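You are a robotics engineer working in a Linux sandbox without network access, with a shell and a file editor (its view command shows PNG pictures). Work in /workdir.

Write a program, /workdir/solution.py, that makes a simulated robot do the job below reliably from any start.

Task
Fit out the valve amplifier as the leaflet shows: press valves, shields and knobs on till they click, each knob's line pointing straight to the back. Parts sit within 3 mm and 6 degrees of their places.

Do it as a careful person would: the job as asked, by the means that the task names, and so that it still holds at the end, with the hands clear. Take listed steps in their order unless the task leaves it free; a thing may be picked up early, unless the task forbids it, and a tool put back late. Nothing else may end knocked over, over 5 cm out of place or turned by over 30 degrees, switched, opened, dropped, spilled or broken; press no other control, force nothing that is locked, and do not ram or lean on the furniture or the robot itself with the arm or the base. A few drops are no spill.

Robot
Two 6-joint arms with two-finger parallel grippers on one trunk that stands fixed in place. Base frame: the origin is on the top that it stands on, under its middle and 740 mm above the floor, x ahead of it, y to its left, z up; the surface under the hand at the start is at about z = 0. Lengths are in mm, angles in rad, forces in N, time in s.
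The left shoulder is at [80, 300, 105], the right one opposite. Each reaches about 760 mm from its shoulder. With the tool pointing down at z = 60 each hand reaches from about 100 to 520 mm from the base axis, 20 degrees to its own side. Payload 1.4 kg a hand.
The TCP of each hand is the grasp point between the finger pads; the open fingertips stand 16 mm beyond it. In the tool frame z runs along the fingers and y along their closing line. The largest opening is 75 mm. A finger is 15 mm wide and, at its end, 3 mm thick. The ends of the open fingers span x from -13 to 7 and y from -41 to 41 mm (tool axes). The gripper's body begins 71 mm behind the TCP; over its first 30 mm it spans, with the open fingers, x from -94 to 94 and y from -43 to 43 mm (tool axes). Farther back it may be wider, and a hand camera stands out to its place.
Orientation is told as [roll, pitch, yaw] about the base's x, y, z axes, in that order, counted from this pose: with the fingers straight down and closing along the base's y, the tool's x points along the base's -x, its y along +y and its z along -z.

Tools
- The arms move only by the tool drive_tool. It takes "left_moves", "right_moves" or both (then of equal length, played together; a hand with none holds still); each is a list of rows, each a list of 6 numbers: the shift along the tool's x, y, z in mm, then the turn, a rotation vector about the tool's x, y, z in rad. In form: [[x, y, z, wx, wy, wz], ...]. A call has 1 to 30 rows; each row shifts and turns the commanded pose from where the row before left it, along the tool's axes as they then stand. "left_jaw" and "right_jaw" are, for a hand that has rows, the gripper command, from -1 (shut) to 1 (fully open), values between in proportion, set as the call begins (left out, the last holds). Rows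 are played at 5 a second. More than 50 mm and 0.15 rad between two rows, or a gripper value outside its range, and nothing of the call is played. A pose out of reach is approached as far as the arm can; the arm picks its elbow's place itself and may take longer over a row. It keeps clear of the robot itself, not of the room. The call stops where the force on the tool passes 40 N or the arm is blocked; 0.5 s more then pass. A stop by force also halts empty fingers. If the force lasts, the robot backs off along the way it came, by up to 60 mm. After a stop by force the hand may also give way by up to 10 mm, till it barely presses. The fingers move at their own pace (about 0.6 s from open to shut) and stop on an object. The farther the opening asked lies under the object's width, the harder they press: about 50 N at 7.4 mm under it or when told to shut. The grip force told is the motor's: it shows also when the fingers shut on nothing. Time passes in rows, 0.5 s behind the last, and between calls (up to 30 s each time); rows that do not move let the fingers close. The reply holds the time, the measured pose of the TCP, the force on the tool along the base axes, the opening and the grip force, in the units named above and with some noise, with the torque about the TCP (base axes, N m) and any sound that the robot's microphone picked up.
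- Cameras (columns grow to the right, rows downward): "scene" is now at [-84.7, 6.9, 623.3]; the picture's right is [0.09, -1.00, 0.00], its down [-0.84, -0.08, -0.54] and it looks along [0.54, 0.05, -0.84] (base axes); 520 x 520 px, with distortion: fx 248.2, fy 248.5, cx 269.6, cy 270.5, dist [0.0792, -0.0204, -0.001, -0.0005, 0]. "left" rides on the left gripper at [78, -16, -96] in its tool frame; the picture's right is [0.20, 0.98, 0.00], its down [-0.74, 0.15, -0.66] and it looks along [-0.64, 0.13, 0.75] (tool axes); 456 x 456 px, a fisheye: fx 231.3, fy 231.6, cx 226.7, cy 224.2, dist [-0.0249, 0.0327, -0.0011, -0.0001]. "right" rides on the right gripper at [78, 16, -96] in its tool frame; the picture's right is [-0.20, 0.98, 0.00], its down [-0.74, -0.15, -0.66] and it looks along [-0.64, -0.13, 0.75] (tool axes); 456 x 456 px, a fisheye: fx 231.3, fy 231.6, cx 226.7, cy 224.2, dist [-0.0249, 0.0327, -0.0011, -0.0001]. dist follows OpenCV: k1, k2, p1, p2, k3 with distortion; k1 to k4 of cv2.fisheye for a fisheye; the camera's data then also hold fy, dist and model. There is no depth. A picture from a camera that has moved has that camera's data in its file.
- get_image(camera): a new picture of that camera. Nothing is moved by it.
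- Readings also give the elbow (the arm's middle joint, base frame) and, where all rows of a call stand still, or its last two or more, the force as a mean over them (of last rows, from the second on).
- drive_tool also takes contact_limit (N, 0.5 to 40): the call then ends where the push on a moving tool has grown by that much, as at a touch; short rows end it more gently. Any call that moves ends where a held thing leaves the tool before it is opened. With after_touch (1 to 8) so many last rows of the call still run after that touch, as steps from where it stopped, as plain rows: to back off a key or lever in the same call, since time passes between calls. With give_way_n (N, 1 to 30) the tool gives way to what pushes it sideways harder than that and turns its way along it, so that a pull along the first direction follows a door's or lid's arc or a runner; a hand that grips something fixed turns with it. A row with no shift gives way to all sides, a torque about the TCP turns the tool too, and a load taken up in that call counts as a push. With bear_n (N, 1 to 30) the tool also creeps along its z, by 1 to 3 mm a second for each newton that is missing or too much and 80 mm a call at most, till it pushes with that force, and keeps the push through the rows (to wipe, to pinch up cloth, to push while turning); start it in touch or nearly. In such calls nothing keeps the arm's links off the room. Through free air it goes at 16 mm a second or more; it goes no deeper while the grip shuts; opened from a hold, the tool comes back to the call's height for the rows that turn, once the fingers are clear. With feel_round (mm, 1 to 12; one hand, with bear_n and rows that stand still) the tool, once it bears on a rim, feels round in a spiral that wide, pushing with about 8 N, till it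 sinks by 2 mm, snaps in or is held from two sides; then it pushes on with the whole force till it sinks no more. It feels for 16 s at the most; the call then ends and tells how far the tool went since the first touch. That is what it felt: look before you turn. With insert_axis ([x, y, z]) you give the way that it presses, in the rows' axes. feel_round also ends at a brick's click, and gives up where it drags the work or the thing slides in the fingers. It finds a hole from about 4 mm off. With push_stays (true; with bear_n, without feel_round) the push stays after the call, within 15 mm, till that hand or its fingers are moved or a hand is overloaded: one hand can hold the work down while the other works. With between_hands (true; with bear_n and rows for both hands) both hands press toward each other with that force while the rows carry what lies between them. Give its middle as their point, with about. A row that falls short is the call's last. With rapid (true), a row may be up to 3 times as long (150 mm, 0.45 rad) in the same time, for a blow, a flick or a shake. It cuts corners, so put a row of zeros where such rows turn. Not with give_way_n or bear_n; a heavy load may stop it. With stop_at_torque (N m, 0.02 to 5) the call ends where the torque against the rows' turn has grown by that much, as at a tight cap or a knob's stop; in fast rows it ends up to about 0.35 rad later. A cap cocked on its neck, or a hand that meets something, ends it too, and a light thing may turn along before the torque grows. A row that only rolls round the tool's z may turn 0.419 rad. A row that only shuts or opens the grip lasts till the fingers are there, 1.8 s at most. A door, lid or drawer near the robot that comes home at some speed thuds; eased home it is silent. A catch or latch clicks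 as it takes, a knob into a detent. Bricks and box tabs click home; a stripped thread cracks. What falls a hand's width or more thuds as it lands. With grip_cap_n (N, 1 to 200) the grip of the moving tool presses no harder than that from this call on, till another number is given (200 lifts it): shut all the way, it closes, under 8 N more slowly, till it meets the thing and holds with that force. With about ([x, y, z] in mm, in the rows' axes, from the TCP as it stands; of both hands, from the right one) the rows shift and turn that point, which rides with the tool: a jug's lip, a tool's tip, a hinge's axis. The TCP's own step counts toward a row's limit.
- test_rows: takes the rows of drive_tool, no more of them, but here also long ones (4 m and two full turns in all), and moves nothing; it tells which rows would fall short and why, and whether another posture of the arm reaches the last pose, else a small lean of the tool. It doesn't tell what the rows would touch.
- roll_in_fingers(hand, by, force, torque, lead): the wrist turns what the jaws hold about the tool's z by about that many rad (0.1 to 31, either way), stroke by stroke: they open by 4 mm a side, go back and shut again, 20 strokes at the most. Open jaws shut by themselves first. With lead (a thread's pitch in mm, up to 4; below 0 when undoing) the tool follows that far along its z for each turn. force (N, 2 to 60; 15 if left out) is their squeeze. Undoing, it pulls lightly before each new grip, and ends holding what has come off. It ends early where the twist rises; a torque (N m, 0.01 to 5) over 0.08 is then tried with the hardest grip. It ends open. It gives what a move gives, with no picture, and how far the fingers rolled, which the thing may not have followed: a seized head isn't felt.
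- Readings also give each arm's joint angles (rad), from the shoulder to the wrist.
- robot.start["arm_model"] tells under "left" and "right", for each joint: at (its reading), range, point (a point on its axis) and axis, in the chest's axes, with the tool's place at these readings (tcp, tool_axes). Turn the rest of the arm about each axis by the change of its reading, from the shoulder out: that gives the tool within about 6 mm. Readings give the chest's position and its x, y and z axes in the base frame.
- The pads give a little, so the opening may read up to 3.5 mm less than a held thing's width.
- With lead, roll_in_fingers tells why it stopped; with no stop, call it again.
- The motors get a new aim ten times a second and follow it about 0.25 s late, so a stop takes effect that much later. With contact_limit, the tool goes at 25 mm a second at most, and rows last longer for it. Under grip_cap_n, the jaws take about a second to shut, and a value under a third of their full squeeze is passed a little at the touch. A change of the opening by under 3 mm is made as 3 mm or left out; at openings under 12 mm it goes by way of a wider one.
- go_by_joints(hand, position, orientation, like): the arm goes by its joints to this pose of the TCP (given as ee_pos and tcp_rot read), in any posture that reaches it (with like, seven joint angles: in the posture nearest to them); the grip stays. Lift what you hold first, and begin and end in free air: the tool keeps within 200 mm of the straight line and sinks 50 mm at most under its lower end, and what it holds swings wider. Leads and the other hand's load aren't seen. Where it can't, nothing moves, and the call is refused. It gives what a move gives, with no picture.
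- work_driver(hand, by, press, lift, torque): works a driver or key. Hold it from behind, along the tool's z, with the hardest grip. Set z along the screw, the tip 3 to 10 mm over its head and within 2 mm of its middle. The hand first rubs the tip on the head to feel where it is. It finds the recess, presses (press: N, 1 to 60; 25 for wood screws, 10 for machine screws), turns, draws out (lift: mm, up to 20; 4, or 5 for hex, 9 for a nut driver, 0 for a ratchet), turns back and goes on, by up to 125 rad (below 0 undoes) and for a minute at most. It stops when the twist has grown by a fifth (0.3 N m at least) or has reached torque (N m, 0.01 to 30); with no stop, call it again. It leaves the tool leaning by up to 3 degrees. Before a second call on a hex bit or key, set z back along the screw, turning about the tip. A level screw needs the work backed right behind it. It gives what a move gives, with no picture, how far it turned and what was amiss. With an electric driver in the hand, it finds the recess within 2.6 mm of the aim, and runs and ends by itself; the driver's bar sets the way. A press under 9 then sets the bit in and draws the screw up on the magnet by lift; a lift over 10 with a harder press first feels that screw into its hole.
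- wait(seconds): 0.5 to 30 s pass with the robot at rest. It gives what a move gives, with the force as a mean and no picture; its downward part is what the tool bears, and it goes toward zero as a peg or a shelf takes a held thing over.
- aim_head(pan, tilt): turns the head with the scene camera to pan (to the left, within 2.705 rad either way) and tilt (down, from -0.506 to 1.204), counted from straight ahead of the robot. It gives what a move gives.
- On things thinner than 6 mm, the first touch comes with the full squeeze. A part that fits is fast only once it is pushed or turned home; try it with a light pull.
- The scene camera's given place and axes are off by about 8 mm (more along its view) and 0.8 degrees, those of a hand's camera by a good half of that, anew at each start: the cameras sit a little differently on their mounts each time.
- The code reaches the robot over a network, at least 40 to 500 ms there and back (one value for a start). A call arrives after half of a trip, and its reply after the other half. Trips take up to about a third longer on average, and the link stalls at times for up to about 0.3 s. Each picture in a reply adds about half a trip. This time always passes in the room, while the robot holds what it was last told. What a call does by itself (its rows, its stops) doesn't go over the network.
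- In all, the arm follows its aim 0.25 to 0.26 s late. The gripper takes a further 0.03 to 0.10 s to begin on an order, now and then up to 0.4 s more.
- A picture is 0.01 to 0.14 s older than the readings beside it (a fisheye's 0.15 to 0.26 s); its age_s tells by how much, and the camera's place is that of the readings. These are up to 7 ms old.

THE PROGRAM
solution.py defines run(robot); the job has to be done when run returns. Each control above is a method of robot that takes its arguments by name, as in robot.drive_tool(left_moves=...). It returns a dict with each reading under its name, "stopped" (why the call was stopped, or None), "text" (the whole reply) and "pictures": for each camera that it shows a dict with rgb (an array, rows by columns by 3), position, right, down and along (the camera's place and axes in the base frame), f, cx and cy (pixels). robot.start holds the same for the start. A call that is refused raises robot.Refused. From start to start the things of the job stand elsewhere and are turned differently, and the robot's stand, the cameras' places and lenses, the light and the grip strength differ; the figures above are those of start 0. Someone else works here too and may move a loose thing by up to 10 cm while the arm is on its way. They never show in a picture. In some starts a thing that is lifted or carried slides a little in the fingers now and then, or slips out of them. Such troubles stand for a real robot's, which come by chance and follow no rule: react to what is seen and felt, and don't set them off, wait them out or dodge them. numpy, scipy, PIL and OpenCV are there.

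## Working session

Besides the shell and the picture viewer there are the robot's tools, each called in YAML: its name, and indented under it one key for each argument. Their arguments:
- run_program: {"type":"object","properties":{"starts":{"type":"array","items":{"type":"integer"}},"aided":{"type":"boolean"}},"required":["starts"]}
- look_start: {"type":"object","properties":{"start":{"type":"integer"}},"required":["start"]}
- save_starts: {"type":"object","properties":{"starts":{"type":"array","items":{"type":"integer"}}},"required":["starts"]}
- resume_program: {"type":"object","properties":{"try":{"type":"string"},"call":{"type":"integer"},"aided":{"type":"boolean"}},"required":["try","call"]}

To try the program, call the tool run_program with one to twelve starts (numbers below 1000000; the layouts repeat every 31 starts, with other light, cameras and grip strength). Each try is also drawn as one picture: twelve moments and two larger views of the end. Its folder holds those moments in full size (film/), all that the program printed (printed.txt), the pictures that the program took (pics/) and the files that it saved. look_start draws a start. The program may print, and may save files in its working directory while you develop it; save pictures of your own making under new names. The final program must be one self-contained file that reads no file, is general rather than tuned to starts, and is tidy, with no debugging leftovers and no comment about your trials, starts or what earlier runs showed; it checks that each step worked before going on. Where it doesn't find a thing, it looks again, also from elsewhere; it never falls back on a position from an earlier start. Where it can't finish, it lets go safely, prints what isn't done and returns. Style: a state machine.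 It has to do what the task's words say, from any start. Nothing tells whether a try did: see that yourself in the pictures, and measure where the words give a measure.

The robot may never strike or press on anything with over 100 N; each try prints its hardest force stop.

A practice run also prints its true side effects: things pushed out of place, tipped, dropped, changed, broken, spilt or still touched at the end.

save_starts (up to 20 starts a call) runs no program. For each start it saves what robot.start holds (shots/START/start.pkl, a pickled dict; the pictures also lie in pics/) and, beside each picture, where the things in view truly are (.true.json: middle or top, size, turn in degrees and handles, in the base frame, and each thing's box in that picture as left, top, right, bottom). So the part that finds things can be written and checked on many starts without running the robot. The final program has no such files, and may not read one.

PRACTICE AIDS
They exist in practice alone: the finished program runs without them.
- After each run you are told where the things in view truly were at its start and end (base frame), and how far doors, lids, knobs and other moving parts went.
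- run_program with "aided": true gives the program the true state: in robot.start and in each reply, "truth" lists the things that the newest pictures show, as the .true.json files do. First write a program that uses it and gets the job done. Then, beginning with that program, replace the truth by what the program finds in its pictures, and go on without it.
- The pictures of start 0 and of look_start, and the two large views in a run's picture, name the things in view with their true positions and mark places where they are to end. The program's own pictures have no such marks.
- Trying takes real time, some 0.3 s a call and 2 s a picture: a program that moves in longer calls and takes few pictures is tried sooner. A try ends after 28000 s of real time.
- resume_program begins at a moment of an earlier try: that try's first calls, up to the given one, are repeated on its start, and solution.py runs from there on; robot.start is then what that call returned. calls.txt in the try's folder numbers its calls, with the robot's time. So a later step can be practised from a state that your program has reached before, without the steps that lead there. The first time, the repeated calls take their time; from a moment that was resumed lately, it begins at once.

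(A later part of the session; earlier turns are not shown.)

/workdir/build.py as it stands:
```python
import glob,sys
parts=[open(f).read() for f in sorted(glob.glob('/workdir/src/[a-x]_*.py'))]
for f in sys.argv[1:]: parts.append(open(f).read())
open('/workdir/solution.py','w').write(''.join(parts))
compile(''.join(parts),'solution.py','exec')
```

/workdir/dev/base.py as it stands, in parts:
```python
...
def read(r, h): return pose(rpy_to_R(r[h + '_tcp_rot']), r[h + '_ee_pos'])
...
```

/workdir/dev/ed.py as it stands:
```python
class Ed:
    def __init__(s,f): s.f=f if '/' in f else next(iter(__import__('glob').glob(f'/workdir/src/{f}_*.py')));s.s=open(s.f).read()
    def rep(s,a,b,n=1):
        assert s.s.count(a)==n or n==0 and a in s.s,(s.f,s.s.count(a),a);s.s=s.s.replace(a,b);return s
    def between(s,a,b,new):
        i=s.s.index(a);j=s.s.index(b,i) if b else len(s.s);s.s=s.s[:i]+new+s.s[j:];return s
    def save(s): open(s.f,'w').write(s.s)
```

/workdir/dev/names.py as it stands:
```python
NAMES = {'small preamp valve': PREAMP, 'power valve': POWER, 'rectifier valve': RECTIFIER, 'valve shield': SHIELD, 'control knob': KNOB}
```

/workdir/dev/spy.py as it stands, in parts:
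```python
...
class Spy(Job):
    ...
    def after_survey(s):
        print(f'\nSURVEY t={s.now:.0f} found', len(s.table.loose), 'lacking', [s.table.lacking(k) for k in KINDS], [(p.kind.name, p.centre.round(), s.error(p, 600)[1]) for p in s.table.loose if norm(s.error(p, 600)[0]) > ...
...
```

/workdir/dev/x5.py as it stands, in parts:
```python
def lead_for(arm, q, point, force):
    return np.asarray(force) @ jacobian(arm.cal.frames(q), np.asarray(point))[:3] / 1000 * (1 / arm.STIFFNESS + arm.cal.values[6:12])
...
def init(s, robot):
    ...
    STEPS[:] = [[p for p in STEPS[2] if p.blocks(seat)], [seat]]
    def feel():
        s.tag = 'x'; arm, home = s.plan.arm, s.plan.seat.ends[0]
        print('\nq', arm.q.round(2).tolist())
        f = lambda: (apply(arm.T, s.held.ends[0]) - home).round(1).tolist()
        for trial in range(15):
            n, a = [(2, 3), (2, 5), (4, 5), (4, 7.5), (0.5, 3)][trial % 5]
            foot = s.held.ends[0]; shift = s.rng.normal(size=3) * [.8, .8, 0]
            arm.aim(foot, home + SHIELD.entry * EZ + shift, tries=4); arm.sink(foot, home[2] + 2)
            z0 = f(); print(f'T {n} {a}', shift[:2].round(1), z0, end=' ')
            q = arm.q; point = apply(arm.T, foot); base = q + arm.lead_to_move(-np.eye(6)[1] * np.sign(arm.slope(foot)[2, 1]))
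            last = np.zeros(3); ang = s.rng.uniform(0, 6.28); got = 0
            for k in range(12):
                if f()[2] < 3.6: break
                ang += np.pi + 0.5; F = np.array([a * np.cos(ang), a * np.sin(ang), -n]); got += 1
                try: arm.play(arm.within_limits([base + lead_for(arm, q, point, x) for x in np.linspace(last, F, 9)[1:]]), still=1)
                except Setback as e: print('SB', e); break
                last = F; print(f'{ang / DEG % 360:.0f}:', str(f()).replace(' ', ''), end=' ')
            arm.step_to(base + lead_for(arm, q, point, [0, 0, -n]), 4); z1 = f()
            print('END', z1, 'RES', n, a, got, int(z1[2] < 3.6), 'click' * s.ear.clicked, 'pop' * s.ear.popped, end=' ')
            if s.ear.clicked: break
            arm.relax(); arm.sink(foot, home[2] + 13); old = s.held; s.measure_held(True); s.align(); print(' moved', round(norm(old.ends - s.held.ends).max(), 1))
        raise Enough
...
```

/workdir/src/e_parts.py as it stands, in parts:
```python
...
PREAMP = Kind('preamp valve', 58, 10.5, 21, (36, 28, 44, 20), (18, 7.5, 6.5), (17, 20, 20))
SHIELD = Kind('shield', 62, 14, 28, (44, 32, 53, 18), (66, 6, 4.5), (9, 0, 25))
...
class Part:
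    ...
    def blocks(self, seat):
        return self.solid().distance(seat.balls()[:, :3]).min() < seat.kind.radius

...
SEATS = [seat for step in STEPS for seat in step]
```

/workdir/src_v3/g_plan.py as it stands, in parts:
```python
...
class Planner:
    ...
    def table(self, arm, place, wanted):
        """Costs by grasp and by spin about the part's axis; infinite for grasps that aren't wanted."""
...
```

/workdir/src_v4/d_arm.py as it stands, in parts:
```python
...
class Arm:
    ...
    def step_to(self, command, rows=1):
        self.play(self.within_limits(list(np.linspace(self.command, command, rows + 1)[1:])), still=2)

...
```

```bash
cd /workdir; for r in 14 12 13 8; do echo == $r; grep -a -A8 "^q " runs/027_start$r/notes.txt | cut -c1-420; done; cat runs/027_*/notes.txt | grep -ao "RES [0-9.]* [0-9.]* [0-9]* [01]" | awk '{k=$2" "$3; n[k]++; if($4>0){m[k]++; s[k]+=$5; p[k]+=$4}} END{for(k in n) print k, n[k], m[k], s[k], p[k]/m[k]}'
```

```text
== 14
q [0.95, 0.29, -0.06, 1.02, 0.16, -0.49]
T 2 3 [-1.9  0.2] [-1.8, 1.2, 6.1] 151: [-2.4,2.6,6.4] 0: [1.3,1.2,5.4] 209: [-2.2,1.2,5.6] 57: [0.1,3.2,5.6] 266: [-0.9,0.5,6.0] 115: [-0.5,3.1,5.5] 323: [2.8,0.4,5.6] 172: [-0.4,2.2,5.5] 21: [2.2,1.2,5.5] 229: [-2.2,-2.1,4.8] 78: [0.0,0.9,3.8] 287: [0.2,-2.0,3.9] END [0.2, -1.1, 3.2] RES 2 3 12 1 click  
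ENOUGH fitted 3
calls 301 pictures 105 minutes 11 cpu 57
== 12
q [1.05, 0.54, -0.38, 1.0, 0.09, 0.01]
T 2 3 [ 1.  -0.8] [0.2, -2.3, 5.7] 108: [-0.1,1.6,1.2] END [0.1, 1.1, 1.5] RES 2 3 1 1 click  
ENOUGH fitted 1
calls 209 pictures 76 minutes 9 cpu 44
== 13
q [1.05, 0.56, -0.41, 1.03, 0.01, 0.06]
T 2 3 [-0.4  0.3] [-0.5, 0.1, 6.7] 240: [-1.4,-1.7,6.0] 89: [2.9,13.6,6.1] 297: [6.8,4.2,6.4] 146: [3.3,6.0,5.8] 355: [7.7,3.7,5.5] 203: [5.2,3.1,5.9] 52: [10.9,12.7,6.1] 261: [9.9,9.2,6.2] 109: [8.1,12.2,5.9] 318: [10.5,9.9,6.5] 167: [7.7,9.7,6.1] 15: [11.7,8.1,6.1] END [11.8, 7.9, 6.4] RES 2 3 12 0 click  
ENOUGH fitted 1
calls 200 pictures 74 minutes 8 cpu 43
== 8
q [1.21, -0.15, 0.87, -0.14, -0.72, 0.45]
T 2 3 [0.8 0.5] [0.7, 0.4, 5.6] 0: [1.3,0.4,5.9] 209: [0.4,0.1,4.4] 58: [-0.5,1.2,3.9] 266: [0.6,-0.2,4.3] 115: [-1.1,1.1,2.9] END [-1.3, 1.6, 4.0] RES 2 3 5 0 click  
ENOUGH fitted 1
calls 231 pictures 88 minutes 9 cpu 48
2 3 12 11 5 7.90909
```

```bash
cd /workdir && for r in 22 1 4 5 7 9 11 15; do echo == $r; grep -a -A1 "^q " runs/027_start$r/notes.txt | cut -c1-360; done; rm -rf runs/027_*/log.pkl runs/027_*/pics
python3 - <<'EOF'
exec(open('dev/ed.py').read())
e=Ed('dev/x5.py')
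e.rep("    def feel():\n","""    def after_survey():
        s.table.fitted += [p for p in SEATS if p.kind in (PREAMP, SHIELD) and not p.blocks(seat)]; s.table.lacking = lambda *k: 0
    s.after_survey = after_survey
    def feel():
        s.ear.clicked = False
""")
e.rep("[(2, 3), (2, 5), (4, 5), (4, 7.5), (0.5, 3)][trial % 5]","[(2, 3), (4, 3.5), (4, 5), (6, 5), (3, 2)][trial % 5]").rep("range(15)","range(20)").rep("if f()[2] < 3.6: break","if f()[2] < 3.6 or k > 1 and f()[2] < z0[2] - 2: break")
e.rep("arm.step_to(base + lead_for(arm, q, point, [0, 0, -n]), 4)","arm.step_to(base + lead_for(arm, q, point, [0, 0, -6]), 4)")
e.save()
EOF
python3 build.py dev/names.py dev/spy.py dev/x5.py
```

```text
== 22
q [1.05, 0.59, -0.43, 1.05, -0.01, -0.04]
T 2 3 [0.4 0. ] [0.3, -0.0, 3.3] END [0.5, 0.1, 1.3] RES 2 3 0 1 click  
== 1
q [1.07, 0.56, -0.4, 0.99, 0.01, -0.05]
T 2 3 [-0.3  0.3] [-0.5, 0.3, 6.7] 183: [-1.8,0.7,6.7] 31: [1.3,0.7,1.7] END [2.5, -0.2, 2.4] RES 2 3 2 1 click  
== 4
q [0.88, 0.37, -0.13, 1.15, 0.04, -0.03]
T 2 3 [ 0.7 -1.3] [1.0, -1.4, 5.7] 8: [6.2,0.6,5.9] 217: [1.6,-4.9,6.0] 65: [4.8,4.0,5.3] 274: [6.5,-0.8,6.0] 123: [2.3,2.2,5.4] 331: [6.8,1.6,5.8] 180: [2.9,-0.4,6.0] 29: [10.6,7.1,5.7] 237: [7.3,0.0,6.1] 86: [5.1,6.1,5.4] 295: [9.4,2.8,6.0] 143: [5.4,3.7,5.3] END [5.4, 4.8, 5.4] RES 2 3 12 0 click  
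== 5
q [0.94, 0.3, -0.05, 1.03, 0.14, -0.42]
T 2 3 [ 0.  -0.8] [0.7, -0.6, 6.0] 113: [0.2,2.0,4.5] 321: [1.5,-1.5,2.2] END [1.8, -1.1, 2.1] RES 2 3 2 1 click  
== 7
q [1.26, 0.21, 0.25, 0.87, -1.02, 1.29]
T 2 3 [1.2 0.1] [1.8, -0.4, 7.5] 350: [3.1,-1.4,7.7] 199: [2.5,-2.1,7.2] 48: [3.2,-0.6,7.0] 256: [3.0,-4.0,7.3] 105: [2.0,-0.8,6.8] 314: [3.3,-2.5,7.8] 162: [1.3,-2.1,6.7] 11: [3.2,-0.6,7.3] 219: [2.9,-2.7,7.4] 68: [2.6,-0.1,7.1] 277: [3.0,-3.7,7.5] 125: [1.5,-1.3,6.7] END [2.6, -1.3, 7.2] RES 2 3 12 0 click  
== 9
q [1.05, -0.6, 1.02, 0.11, -0.19, 0.08]
T 2 3 [0.1 0.6] [1.9, 1.6, 6.8] 340: [2.8,1.4,7.1] 188: [1.0,2.2,6.7] 37: [3.0,3.0,6.9] 246: [3.2,2.2,6.9] 94: [-1.7,6.2,6.5] 303: [-0.2,4.8,6.6] 152: [-1.9,5.4,6.2] 0: [10.3,-3.1,7.4] 209: [7.2,-2.1,7.1] 57: [5.0,1.8,7.8] 266: [5.0,1.0,7.0] 115: [-3.0,6.9,6.6] END [-2.7, 6.9, 7.0] RES 2 3 12 0 click  
== 11
q [1.07, 0.56, -0.41, 1.01, -0.03, 0.0]
T 2 3 [-0.9 -0.8] [-0.9, -0.6, 6.7] 264: [-1.7,-2.1,6.1] 112: [-1.8,2.3,5.8] 321: [2.4,-0.6,5.9] 170: [-1.3,0.9,5.4] 18: [1.6,0.6,3.3] END [2.1, -0.7, 2.2] RES 2 3 5 1 click  
== 15
q [0.97, 0.39, -0.16, 0.99, 0.04, -0.05]
T 2 3 [ 1.  -0.3] [3.5, 2.2, 6.3] 54: [13.7,17.6,8.9] 263: [11.1,10.2,6.1] 112: [4.4,15.4,6.1] 320: [9.3,12.5,6.2] 169: [6.3,12.5,6.2] 18: [16.9,8.4,6.6] 226: [15.0,6.0,6.1] 75: [10.7,15.0,6.7] 284: [11.3,8.9,6.0] 132: [6.0,12.2,5.8] 341: [10.7,10.4,6.4] 189: [6.6,8.9,5.5] END [6.5, 9.7, 5.6] RES 2 3 12 0 click  
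```

run_program:
  starts: [12,13,22,4,8,9]
  aided: true

```text
start 12: the program ran to its end; ended at 1200 s after 638 calls; force stops 0; side effects: va shield is still touched; picture: runs/028_start12/film.png
truly, at the start (base frame, mm): small preamp valve middle [257.0, 407.0, 39.0], turned -90.0 degrees; small preamp valve middle [150.0, 324.0, 10.0], turned -129.0 degrees; small preamp valve middle [257.0, 283.0, 39.0], turned -90.0 degrees; valve shield middle [357.0, -152.0, 23.0], turned 52.0 degrees; valve shield middle [327.0, -245.0, 40.0], turned -90.0 degrees; valve shield middle [327.0, -307.0, 40.0], turned -90.0 degrees; power valve middle [327.0, 345.0, 53.0], turned -90.0 degrees; power valve middle [327.0, 283.0, 53.0], turned -90.0 degrees; rectifier valve middle [327.0, 407.0, 55.0], turned -90.0 degrees; control knob middle [255.0, -176.0, 18.0], turned -90.0 degrees; control knob middle [166.0, -283.0, 9.0], turned 35.0 degrees; control knob middle [222.0, -272.0, 18.0], turned -170.0 degrees; control knob middle [274.0, -267.0, 18.0], turned 70.0 degrees; red patch plug middle [444.0, -365.0, 7.0], turned -90.0 degrees; valve board middle [285.0, 345.0, 11.0], turned -90.0 degrees; red patch plug middle [444.0, -405.0, 7.0], turned -90.0 degrees
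truly, at the end (base frame, mm): small preamp valve middle [257.0, 407.0, 39.0], turned -90.0 degrees; small preamp valve middle [285.0, -5.0, 84.0], turned -150.0 degrees; valve shield middle [357.0, -152.0, 23.0], turned 52.0 degrees; valve shield middle [285.0, -4.0, 102.0], turned 20.0 degrees; valve shield middle [327.0, -307.0, 40.0], turned -90.0 degrees; power valve middle [327.0, 345.0, 53.0], turned -90.0 degrees; power valve middle [327.0, 283.0, 53.0], turned -90.0 degrees; rectifier valve middle [327.0, 407.0, 55.0], turned -90.0 degrees; control knob middle [255.0, -176.0, 18.0], turned -90.0 degrees; control knob middle [166.0, -283.0, 9.0], turned 35.0 degrees; control knob middle [222.0, -272.0, 18.0], turned -170.0 degrees; control knob middle [274.0, -267.0, 18.0], turned 69.0 degrees; valve amplifier chassis middle [285.0, 50.0, 56.0], turned -90.0 degrees; knob board middle [285.0, -245.0, 5.0], turned -90.0 degrees; amplifier leaflet middle [595.0, 50.0, 133.0], turned -90.0 degrees; valve board middle [285.0, 345.0, 11.0], turned -90.0 degrees

start 13: the program ran to its end; ended at 663 s after 325 calls; force stops 0; side effects: va shield is still touched; picture: runs/028_start13/film.png
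truly, at the start (base frame, mm): small preamp valve middle [251.0, 338.0, 39.0], turned -88.0 degrees; small preamp valve middle [253.0, 276.0, 39.0], turned -88.0 degrees; valve shield middle [327.0, -183.0, 40.0], turned -90.0 degrees; valve shield middle [327.0, -245.0, 40.0], turned -90.0 degrees; valve shield middle [327.0, -307.0, 40.0], turned -90.0 degrees; power valve middle [321.0, 340.0, 53.0], turned -88.0 degrees; power valve middle [323.0, 278.0, 53.0], turned -88.0 degrees; rectifier valve middle [319.0, 402.0, 55.0], turned -88.0 degrees; control knob middle [269.0, -192.0, 18.0], turned 75.0 degrees; control knob middle [173.0, -266.0, 9.0], turned -42.0 degrees; control knob middle [255.0, -268.0, 18.0], turned -90.0 degrees; control knob middle [255.0, -314.0, 18.0], turned -90.0 degrees; red patch plug middle [444.0, -365.0, 7.0], turned -90.0 degrees; red patch plug middle [444.0, -405.0, 7.0], turned -90.0 degrees; red patch lead middle [329.0, -385.0, 3.0]; valve board middle [279.0, 339.0, 11.0], turned -88.0 degrees
truly, at the end (base frame, mm): small preamp valve middle [251.0, 338.0, 39.0], turned -88.0 degrees; valve shield middle [286.0, -5.0, 87.0], turned 10.0 degrees; valve shield middle [327.0, -245.0, 40.0], turned -90.0 degrees; valve shield middle [327.0, -307.0, 40.0], turned -90.0 degrees; power valve middle [321.0, 340.0, 53.0], turned -88.0 degrees; power valve middle [323.0, 278.0, 53.0], turned -88.0 degrees; rectifier valve middle [319.0, 402.0, 55.0], turned -88.0 degrees; control knob middle [269.0, -192.0, 18.0], turned 75.0 degrees; control knob middle [173.0, -266.0, 9.0], turned -42.0 degrees; control knob middle [255.0, -268.0, 18.0], turned -90.0 degrees; control knob middle [255.0, -314.0, 18.0], turned -90.0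 degrees; valve amplifier chassis middle [285.0, 50.0, 56.0], turned -90.0 degrees; knob board middle [285.0, -245.0, 5.0], turned -90.0 degrees; amplifier leaflet middle [595.0, 50.0, 133.0], turned -90.0 degrees; valve board middle [279.0, 339.0, 11.0], turned -88.0 degrees; red patch lead middle [329.0, -385.0, 3.0]

start 22: the program ran to its end; ended at 1065 s after 615 calls; force stops 0; side effects: va shield is still touched; picture: runs/028_start22/film.png
truly, at the start (base frame, mm): small preamp valve middle [261.0, 403.0, 39.0], turned -93.0 degrees; small preamp valve middle [258.0, 341.0, 39.0], turned -93.0 degrees; small preamp valve middle [255.0, 279.0, 39.0], turned -93.0 degrees; valve shield middle [327.0, -183.0, 40.0], turned -90.0 degrees; valve shield middle [327.0, -245.0, 40.0], turned -90.0 degrees; valve shield middle [327.0, -307.0, 40.0], turned -90.0 degrees; power valve middle [328.0, 338.0, 53.0], turned -93.0 degrees; power valve middle [325.0, 276.0, 53.0], turned -93.0 degrees; rectifier valve middle [331.0, 400.0, 55.0], turned -93.0 degrees; control knob middle [255.0, -176.0, 18.0], turned -90.0 degrees; control knob middle [255.0, -222.0, 18.0], turned -90.0 degrees; control knob middle [195.0, -273.0, 14.0], turned -31.0 degrees; control knob middle [255.0, -314.0, 18.0], turned -90.0 degrees; red patch plug middle [444.0, -365.0, 7.0], turned -90.0 degrees; valve board middle [286.0, 340.0, 11.0], turned -93.0 degrees; red patch plug middle [444.0, -405.0, 7.0], turned -90.0 degrees
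truly, at the end (base frame, mm): small preamp valve middle [285.0, -6.0, 84.0], turned 128.0 degrees; valve shield middle [327.0, -183.0, 40.0], turned -90.0 degrees; valve shield middle [284.0, -8.0, 101.0], turned -1.0 degrees; valve shield middle [327.0, -307.0, 40.0], turned -90.0 degrees; power valve middle [328.0, 338.0, 53.0], turned -93.0 degrees; power valve middle [325.0, 276.0, 53.0], turned -93.0 degrees; rectifier valve middle [331.0, 400.0, 55.0], turned -93.0 degrees; control knob middle [255.0, -176.0, 18.0], turned -90.0 degrees; control knob middle [255.0, -222.0, 18.0], turned -90.0 degrees; control knob middle [195.0, -273.0, 14.0], turned -31.0 degrees; control knob middle [255.0, -314.0, 18.0], turned -90.0 degrees; valve amplifier chassis middle [285.0, 50.0, 56.0], turned -90.0 degrees; knob board middle [285.0, -245.0, 5.0], turned -90.0 degrees; amplifier leaflet middle [587.0, 41.0, 133.0], turned -90.0 degrees; valve board middle [286.0, 340.0, 11.0], turned -93.0 degrees; red patch lead middle [329.0, -385.0, 3.0]

start 4: the program ran to its end; ended at 1046 s after 623 calls; force stops 0; side effects: va shield is still touched; picture: runs/028_start4/film.png
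truly, at the start (base frame, mm): small preamp valve middle [250.0, 304.0, 39.0], turned -91.0 degrees; small preamp valve middle [248.0, 242.0, 39.0], turned -91.0 degrees; small preamp valve middle [210.0, 329.0, 19.0], turned 40.0 degrees; valve shield middle [312.0, -273.0, 23.0], turned -171.0 degrees; valve shield middle [440.0, -351.0, 14.0], turned -170.0 degrees; valve shield middle [327.0, -407.0, 40.0], turned -90.0 degrees; power valve middle [318.0, 241.0, 53.0], turned -91.0 degrees; power valve middle [316.0, 179.0, 53.0], turned -91.0 degrees; rectifier valve middle [319.0, 303.0, 55.0], turned -91.0 degrees; control knob middle [255.0, -276.0, 18.0], turned -90.0 degrees; control knob middle [255.0, -322.0, 18.0], turned -90.0 degrees; control knob middle [309.0, -321.0, 18.0], turned -101.0 degrees; control knob middle [197.0, -399.0, 15.0], turned 61.0 degrees; knob board middle [285.0, -345.0, 5.0], turned -90.0 degrees; valve board middle [276.0, 242.0, 11.0], turned -91.0 degrees; red patch plug middle [444.0, -465.0, 7.0], turned -90.0 degrees
truly, at the end (base frame, mm): small preamp valve middle [285.0, -105.0, 84.0], turned -101.0 degrees; small preamp valve middle [210.0, 329.0, 19.0], turned 40.0 degrees; valve shield middle [312.0, -273.0, 23.0], turned -170.0 degrees; valve shield middle [440.0, -351.0, 14.0], turned -170.0 degrees; valve shield middle [285.0, -105.0, 99.0], turned -10.0 degrees; power valve middle [316.0, 179.0, 53.0], turned -91.0 degrees; control knob middle [255.0, -276.0, 18.0], turned -90.0 degrees; control knob middle [255.0, -322.0, 18.0], turned -90.0 degrees; control knob middle [309.0, -321.0, 18.0], turned -101.0 degrees; control knob middle [197.0, -399.0, 15.0], turned 61.0 degrees; valve amplifier chassis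 middle [285.0, -50.0, 56.0], turned -90.0 degrees; knob board middle [285.0, -345.0, 5.0], turned -90.0 degrees; amplifier leaflet middle [595.0, -50.0, 133.0], turned -90.0 degrees; valve board middle [276.0, 242.0, 11.0], turned -91.0 degrees; red patch lead middle [329.0, -485.0, 3.0]; red patch plug middle [444.0, -465.0, 7.0], turned -90.0 degrees

start 8: the program ran to its end; ended at 1269 s after 767 calls; force stops 0; side effects: va shield is still touched; picture: runs/028_start8/film.png
truly, at the start (base frame, mm): small preamp valve middle [157.0, 316.0, 10.0], turned 32.0 degrees; small preamp valve middle [257.0, 245.0, 39.0], turned -90.0 degrees; small preamp valve middle [190.0, 292.0, 15.0], turned 131.0 degrees; valve shield middle [317.0, -262.0, 23.0], turned 158.0 degrees; valve shield middle [277.0, -432.0, 23.0], turned 50.0 degrees; valve shield middle [377.0, -318.0, 21.0], turned -2.0 degrees; power valve middle [327.0, 245.0, 53.0], turned -90.0 degrees; power valve middle [327.0, 183.0, 53.0], turned -90.0 degrees; rectifier valve middle [327.0, 307.0, 55.0], turned -90.0 degrees; control knob middle [255.0, -276.0, 18.0], turned -90.0 degrees; control knob middle [308.0, -334.0, 18.0], turned 117.0 degrees; control knob middle [212.0, -382.0, 18.0], turned -109.0 degrees; valve board middle [285.0, 245.0, 11.0], turned -90.0 degrees; knob board middle [285.0, -345.0, 5.0], turned -90.0 degrees; red patch plug middle [444.0, -465.0, 7.0], turned -90.0 degrees; red patch lead middle [329.0, -485.0, 3.0]
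truly, at the end (base frame, mm): small preamp valve middle [157.0, 316.0, 10.0], turned 32.0 degrees; small preamp valve middle [285.0, -105.0, 84.0], turned -150.0 degrees; small preamp valve middle [189.0, 292.0, 15.0], turned 131.0 degrees; valve shield middle [285.0, -105.0, 95.0], turned -156.0 degrees; valve shield middle [435.0, -231.0, 14.0], turned -6.0 degrees; valve shield middle [377.0, -318.0, 21.0], turned -5.0 degrees; power valve middle [327.0, 245.0, 53.0], turned -90.0 degrees; power valve middle [327.0, 183.0, 53.0], turned -90.0 degrees; rectifier valve middle [327.0, 307.0, 55.0], turned -90.0 degrees; control knob middle [255.0, -276.0, 18.0], turned -90.0 degrees; control knob middle [308.0, -334.0, 18.0], turned 117.0 degrees; control knob middle [155.0, -389.0, 9.0], turned 172.0 degrees; control knob middle [212.0, -382.0, 18.0], turned -109.0 degrees; valve amplifier chassis middle [285.0, -50.0, 56.0], turned -90.0 degrees; amplifier leaflet middle [595.0, -50.0, 133.0], turned -90.0 degrees; knob board middle [285.0, -345.0, 5.0], turned -90.0 degrees

start 9: the program ran to its end; ended at 1147 s after 696 calls; force stops 0; side effects: va shield is still touched; picture: runs/028_start9/film.png
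truly, at the start (base frame, mm): small preamp valve middle [143.0, 251.0, 16.0], turned -140.0 degrees; small preamp valve middle [207.0, 195.0, 39.0], turned -90.0 degrees; small preamp valve middle [207.0, 133.0, 39.0], turned -90.0 degrees; valve shield middle [260.0, -319.0, 23.0], turned -30.0 degrees; valve shield middle [323.0, -402.0, 21.0], turned 1.0 degrees; valve shield middle [287.0, -471.0, 23.0], turned 32.0 degrees; power valve middle [277.0, 195.0, 53.0], turned -90.0 degrees; power valve middle [277.0, 133.0, 53.0], turned -90.0 degrees; rectifier valve middle [277.0, 257.0, 55.0], turned -90.0 degrees; control knob middle [199.0, -329.0, 18.0], turned -88.0 degrees; control knob middle [221.0, -460.0, 18.0], turned -62.0 degrees; control knob middle [90.0, -468.0, 9.0], turned -135.0 degrees; valve board middle [235.0, 195.0, 11.0], turned -90.0 degrees; knob board middle [232.0, -396.0, 5.0], turned -88.0 degrees; amplifier leaflet middle [545.0, -100.0, 133.0], turned -90.0 degrees; red patch plug middle [394.0, -515.0, 7.0], turned -90.0 degrees
truly, at the end (base frame, mm): small preamp valve middle [143.0, 251.0, 16.0], turned -139.0 degrees; small preamp valve middle [207.0, 133.0, 39.0], turned -90.0 degrees; valve shield middle [259.0, -322.0, 23.0], turned -119.0 degrees; valve shield middle [255.0, -409.0, 40.0], turned -148.0 degrees; valve shield middle [235.0, -157.0, 98.0], turned -90.0 degrees; power valve middle [277.0, 195.0, 53.0], turned -90.0 degrees; power valve middle [277.0, 133.0, 53.0], turned -90.0 degrees; rectifier valve middle [277.0, 257.0, 55.0], turned -90.0 degrees; control knob middle [200.0, -329.0, 18.0], turned -88.0 degrees; control knob middle [221.0, -460.0, 18.0], turned -62.0 degrees; control knob middle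 [143.0, -417.0, 14.0], turned 11.0 degrees; control knob middle [90.0, -468.0, 9.0], turned -135.0 degrees; valve amplifier chassis middle [235.0, -100.0, 56.0], turned -90.0 degrees; knob board middle [233.0, -396.0, 5.0], turned -88.0 degrees; valve board middle [235.0, 195.0, 11.0], turned -90.0 degrees; amplifier leaflet middle [545.0, -100.0, 133.0], turned -90.0 degrees
```

```bash
cd /workdir; for r in 12 13 22 4 8 9; do echo == $r; grep -a "^q " runs/028_start$r/notes.txt; grep -a "^T " runs/028_start$r/notes.txt | sed -E 's/^T ([0-9.]+ [0-9.]+) \[[^]]*\] (\[[^]]*\]).*END (\[[^]]*\]) RES [0-9.]+ [0-9.]+ ([0-9]+ [01])( click)?.*/\1 \2 \3 \4\5/' | tr -d ',' | paste - - - ; grep -a -A3 "^T " runs/028_start$r/notes.txt | tail -3 | cut -c1-200; done; cat runs/028_*/notes.txt | grep -ao "RES [0-9.]* [0-9.]* [0-9]* [01]" | awk '{k=$2" "$3; n[k]++; if($4>0){m[k]++; s[k]+=$5; p[k]+=$4}} END{for(k in n) print k, n[k], m[k], s[k], p[k]/m[k]}'; tail -1 data/net3.log
```

```text
== 12
q [0.9, 0.29, -0.05, 1.13, 0.32, -1.01]
2 3 [0.4 1.6 6.7] [-1.1 -0.4 1.1] 4 1	4 3.5 [-1.8 -2.4 6.4] [0.1 -2.2 1.4] 2 1	4 5 [-0.7 1.2 6.8] [0.5 -1.3 2.0] 3 1
6 5 [-2.1 -1.6 6.5] [-0.5 0.1 1.6] 5 1	3 2 [-1.2 -0.4 6.6] [0.4 0.2 5.6] 12 0	2 3 [0.7 -1.2 5.5] [1.2 -1.1 0.5] 2 1
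4 3.5 [0.4 -0.8 4.2] [0.4 -0.5 0.6] 1 1	4 5 [-0.3 -0.6 5.7] [0.8 -0.9 1.1] 3 1	6 5 [-0.8 -0.5 6.1] [-0.5 0.8 0.9] 7 1
3 2 [1.0 1.3 6.1] [0.2 2.1 5.5] 12 0	2 3 [-1.0 1.9 6.3] [0.3 0.7 1.0] 3 1	4 3.5 [-1.5 -2.0 5.8] [-1.1 0.3 1.0] 7 1
4 5 [-0.2 -0.3 4.0] [-0.2 0.5 0.5] 1 1	6 5 [-0.1 0.9 6.6] [-0.6 -0.1 1.3] 4 1	3 2 [0.2 0.0 5.2] [-0.5 -0.6 0.4] 1 1
2 3 [1.1 0.6 5.8] [0.5 -0.1 0.4] 2 1	4 3.5 [-0.4 1.1 5.7] [1.6 -1.2 0.9] 1 1	4 5 [0.7 2.1 6.0] [-0.3 -0.4 1.0] 3 1
6 5 [-1.0 1.0 5.0] [0.1 -1.6 -1.0] 3 1	3 2 [-0.3 0.2 5.8] [-0.8 -0.2 0.6] 4 1	

ENOUGH fitted 5
calls 580 pictures 161 minutes 17 cpu 79
== 13
q [0.91, 0.31, -0.08, 1.14, 0.21, -0.77]
2 3 [-0.6 -0.5 6.4] [-0.9 0.6 1.3] 1 1	4 3.5 [-0.3 0.9 7.4] [-0.7 -0.2 2.6] 4 1	4 5 [0.8 -0.5 7.0] [-0.8 -1.0 2.3] 2 1
6 5 [-0.2 -1.3 6.3] [-1.9 0.8 0.6] 7 1 click		
T 6 5 [-0.1 -0.9] [-0.2, -1.3, 6.3] 324: [2.1,-2.9,6.2] 173: [-3.2,-2.6,6.2] 22: [3.3,0.3,5.4] 230: [-0.3,-3.3,5.9] 79: [0.8,2.3,5.5] 287: [1.0,-3.1,5.7] 136: [-2.3,1.3,0.1] END [-1.9, 0.8, 0.6] RES 6
ENOUGH fitted 5
calls 265 pictures 94 minutes 9 cpu 63
== 22
q [0.9, 0.34, -0.1, 1.15, 0.15, -0.7]
2 3 [1.1 0.3 6.5] [1.5 -0.6 2.0] 3 1	4 3.5 [-1.2 -0.4 7.0] [0.9 -1.1 2.3] 3 1	4 5 [0.4 0.7 4.4] [2.2 1.5 -0.3] 2 1
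6 5 [-0.6 0.7 4.2] [0.0 3.3 -0.9] 1 1	3 2 [0.5 0.4 3.9] [2.4 2.0 3.5] 4 1	2 3 [0.8 0.9 4.5] [-0.6 2.7 -0.6] 7 1
4 3.5 [0.6 0.4 5.7] [1.3 3.2 3.3] 2 1	4 5 [0.9 0.2 3.9] [2.5 0.9 3.4] 2 1	6 5 [0.3 0.2 4.1] [1.0 -0.3 2.6] 2 1
3 2 [0.4 0.1 4.2] [1.4 1.2 -1.1] 1 1	2 3 [0.2 0.7 4.1] [3.1 1.2 3.4] 2 1	4 3.5 [0.3 0.8 3.6] [-0.0 0.2 3.1] 1 1
4 5 [0.4 0.5 5.1] [-0.2 0.1 3.3] 1 1	6 5 [0.8 -0.2 3.5] [0.7 -0.0 3.2] 0 1	3 2 [-0.3 0.8 3.9] [0.3 -0.1 3.4] 1 1
2 3 [0.5 -0.0 3.9] [-0.3 3.4 -0.7] 2 1	4 3.5 [-0.3 0.6 3.9] [1.3 0.0 3.2] 1 1	4 5 [0.7 0.0 4.5] [4.0 0.2 3.1] 2 1
6 5 [-0.0 0.2 4.1] [-1.6 0.6 3.1] 1 1	3 2 [0.5 0.3 3.5] [0.5 0.3 3.4] 0 1	

ENOUGH fitted 5
calls 555 pictures 164 minutes 15 cpu 78
== 4
q [0.65, 0.07, 0.25, 1.12, 0.22, -0.77]
2 3 [-0.6 0.4 6.8] [1.2 -1.6 1.9] 4 1	4 3.5 [0.2 1.3 7.0] [0.4 0.6 2.1] 3 1	4 5 [-0.2 0.5 7.2] [-1.2 -1.2 1.9] 8 1
6 5 [0.4 -0.5 4.3] [-0.5 -1.2 1.9] 1 1	3 2 [-0.7 -0.9 7.1] [0.1 -2.0 2.7] 5 1	2 3 [0.2 -0.5 3.3] [0.6 -1.0 2.3] 0 1
4 3.5 [-0.2 -0.7 2.7] [-0.2 -1.0 2.0] 0 1	4 5 [-0.1 0.2 7.1] [0.0 -2.4 2.2] 2 1	6 5 [-1.9 -0.8 7.3] [0.1 0.2 2.6] 7 1
3 2 [-0.0 -0.3 3.7] [0.5 -0.3 2.2] 1 1	2 3 [1.6 0.4 7.0] [0.7 -0.3 2.0] 2 1	4 3.5 [-0.4 0.8 6.7] [-1.0 -0.6 2.0] 5 1
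4 5 [0.3 -0.7 2.5] [0.8 -1.2 2.3] 0 1	6 5 [-0.2 0.1 3.6] [-0.3 -1.1 1.7] 1 1	3 2 [1.4 0.3 6.5] [1.6 -0.6 6.5] 12 0
2 3 [0.8 0.6 6.7] [0.9 -0.4 1.9] 4 1	4 3.5 [-1.7 -0.6 7.1] [-1.5 -0.5 2.3] 3 1	4 5 [-0.8 -0.9 6.5] [1.5 -1.1 1.9] 1 1
6 5 [-0.7 0.8 6.9] [-0.0 0.9 1.6] 4 1	3 2 [1.7 1.3 7.2] [2.6 -0.6 7.1] 12 0	

ENOUGH fitted 5
calls 558 pictures 162 minutes 15 cpu 85
== 8
q [1.07, -0.54, 1.11, 0.02, -0.77, 0.49]
2 3 [0.7 -0.2 6.0] [0.0 -2.0 1.6] 3 1	4 3.5 [-0.5 -0.1 6.4] [-1.4 0.7 4.5] 7 0	4 5 [0.3 -0.6 5.1] [-0.1 -1.7 2.0] 2 1
6 5 [0.7 -0.5 4.8] [1.0 -2.3 1.6] 1 1	3 2 [-1.0 -0.0 6.7] [-0.5 -1.3 6.2] 12 0	2 3 [0.1 1.4 7.1] [-0.7 0.8 4.5] 12 0
4 3.5 [-0.7 1.1 7.5] [1.0 -3.2 6.9] 12 0	4 5 [1.4 1.4 6.4] [-0.9 1.3 1.5] 2 1	6 5 [0.4 0.2 3.1] [0.2 -0.5 2.2] 0 1
3 2 [2.1 -1.3 7.6] [1.3 -1.1 2.8] 8 1	2 3 [-1.0 0.8 7.4] [-0.1 -0.6 5.4] 12 0	4 3.5 [0.8 0.2 5.1] [-0.5 1.1 2.4] 1 1
4 5 [0.5 -0.4 7.0] [-0.4 -0.3 3.0] 4 1	6 5 [0.6 0.5 6.7] [0.3 -1.9 1.5] 1 1	3 2 [0.5 1.7 7.4] [1.8 -0.4 6.3] 12 0
2 3 [0.5 -0.3 4.0] [1.1 -1.8 2.5] 1 1	4 3.5 [1.3 -0.3 3.4] [1.2 -0.9 2.4] 0 1	4 5 [0.5 -0.4 3.3] [0.4 -1.0 2.2] 0 1
6 5 [2.7 0.6 7.1] [3.0 -2.5 5.2] 12 0	3 2 [0.5 2.2 7.2] [1.0 1.6 6.3] 12 0	

ENOUGH fitted 5
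calls 699 pictures 189 minutes 19 cpu 84
== 9
q [0.3, -0.56, 0.75, 0.92, 0.68, -0.93]
2 3 [-0.1 -0.3 2.9] [0.1 -1.0 2.5] 0 1	4 3.5 [0.2 0.2 3.9] [-0.3 -1.5 2.6] 2 1	4 5 [0.2 0.8 3.4] [0.1 0.1 2.8] 0 1
6 5 [1.8 0.7 7.5] [-1.4 0.4 4.2] 7 0	3 2 [0.0 0.7 4.1] [-1.0 -0.4 2.4] 1 1	2 3 [-0.9 0.9 7.4] [-0.6 -0.8 4.1] 12 0
4 3.5 [-0.6 0.7 7.2] [0.7 -1.4 4.5] 3 0	4 5 [0.6 2.0 7.6] [1.0 -1.3 5.1] 7 0	6 5 [1.2 0.3 7.1] [-1.4 -0.4 2.9] 2 1
3 2 [0.1 -0.4 7.1] [0.1 -1.0 4.0] 4 0	2 3 [0.9 0.3 7.2] [0.1 -2.0 4.9] 10 0	4 3.5 [1.1 1.4 7.2] [-0.3 0.2 4.3] 6 0
4 5 [0.1 0.5 4.5] [1.4 -0.8 2.7] 1 1	6 5 [1.5 1.2 7.5] [0.7 0.4 4.0] 6 0	3 2 [1.8 0.7 7.5] [1.1 -1.3 5.0] 2 0
2 3 [1.0 0.2 7.4] [-0.7 0.2 4.8] 12 0	4 3.5 [0.6 0.4 4.3] [-0.8 0.0 2.2] 1 1	4 5 [-0.1 1.0 3.2] [0.2 0.4 2.6] 0 1
6 5 [-0.3 1.0 4.5] [0.6 0.8 2.6] 1 1	3 2 [-0.1 0.8 3.0] [0.1 0.0 2.9] 0 1	

ENOUGH fitted 5
calls 626 pictures 169 minutes 18 cpu 84
4 3.5 21 19 15 3.42105
6 5 21 19 16 3.84211
4 5 21 17 16 2.70588
2 3 21 19 14 5.15789
3 2 20 18 9 6.44444
16000 2247s ce nan err nan pooled [nan nan nan nan]
```

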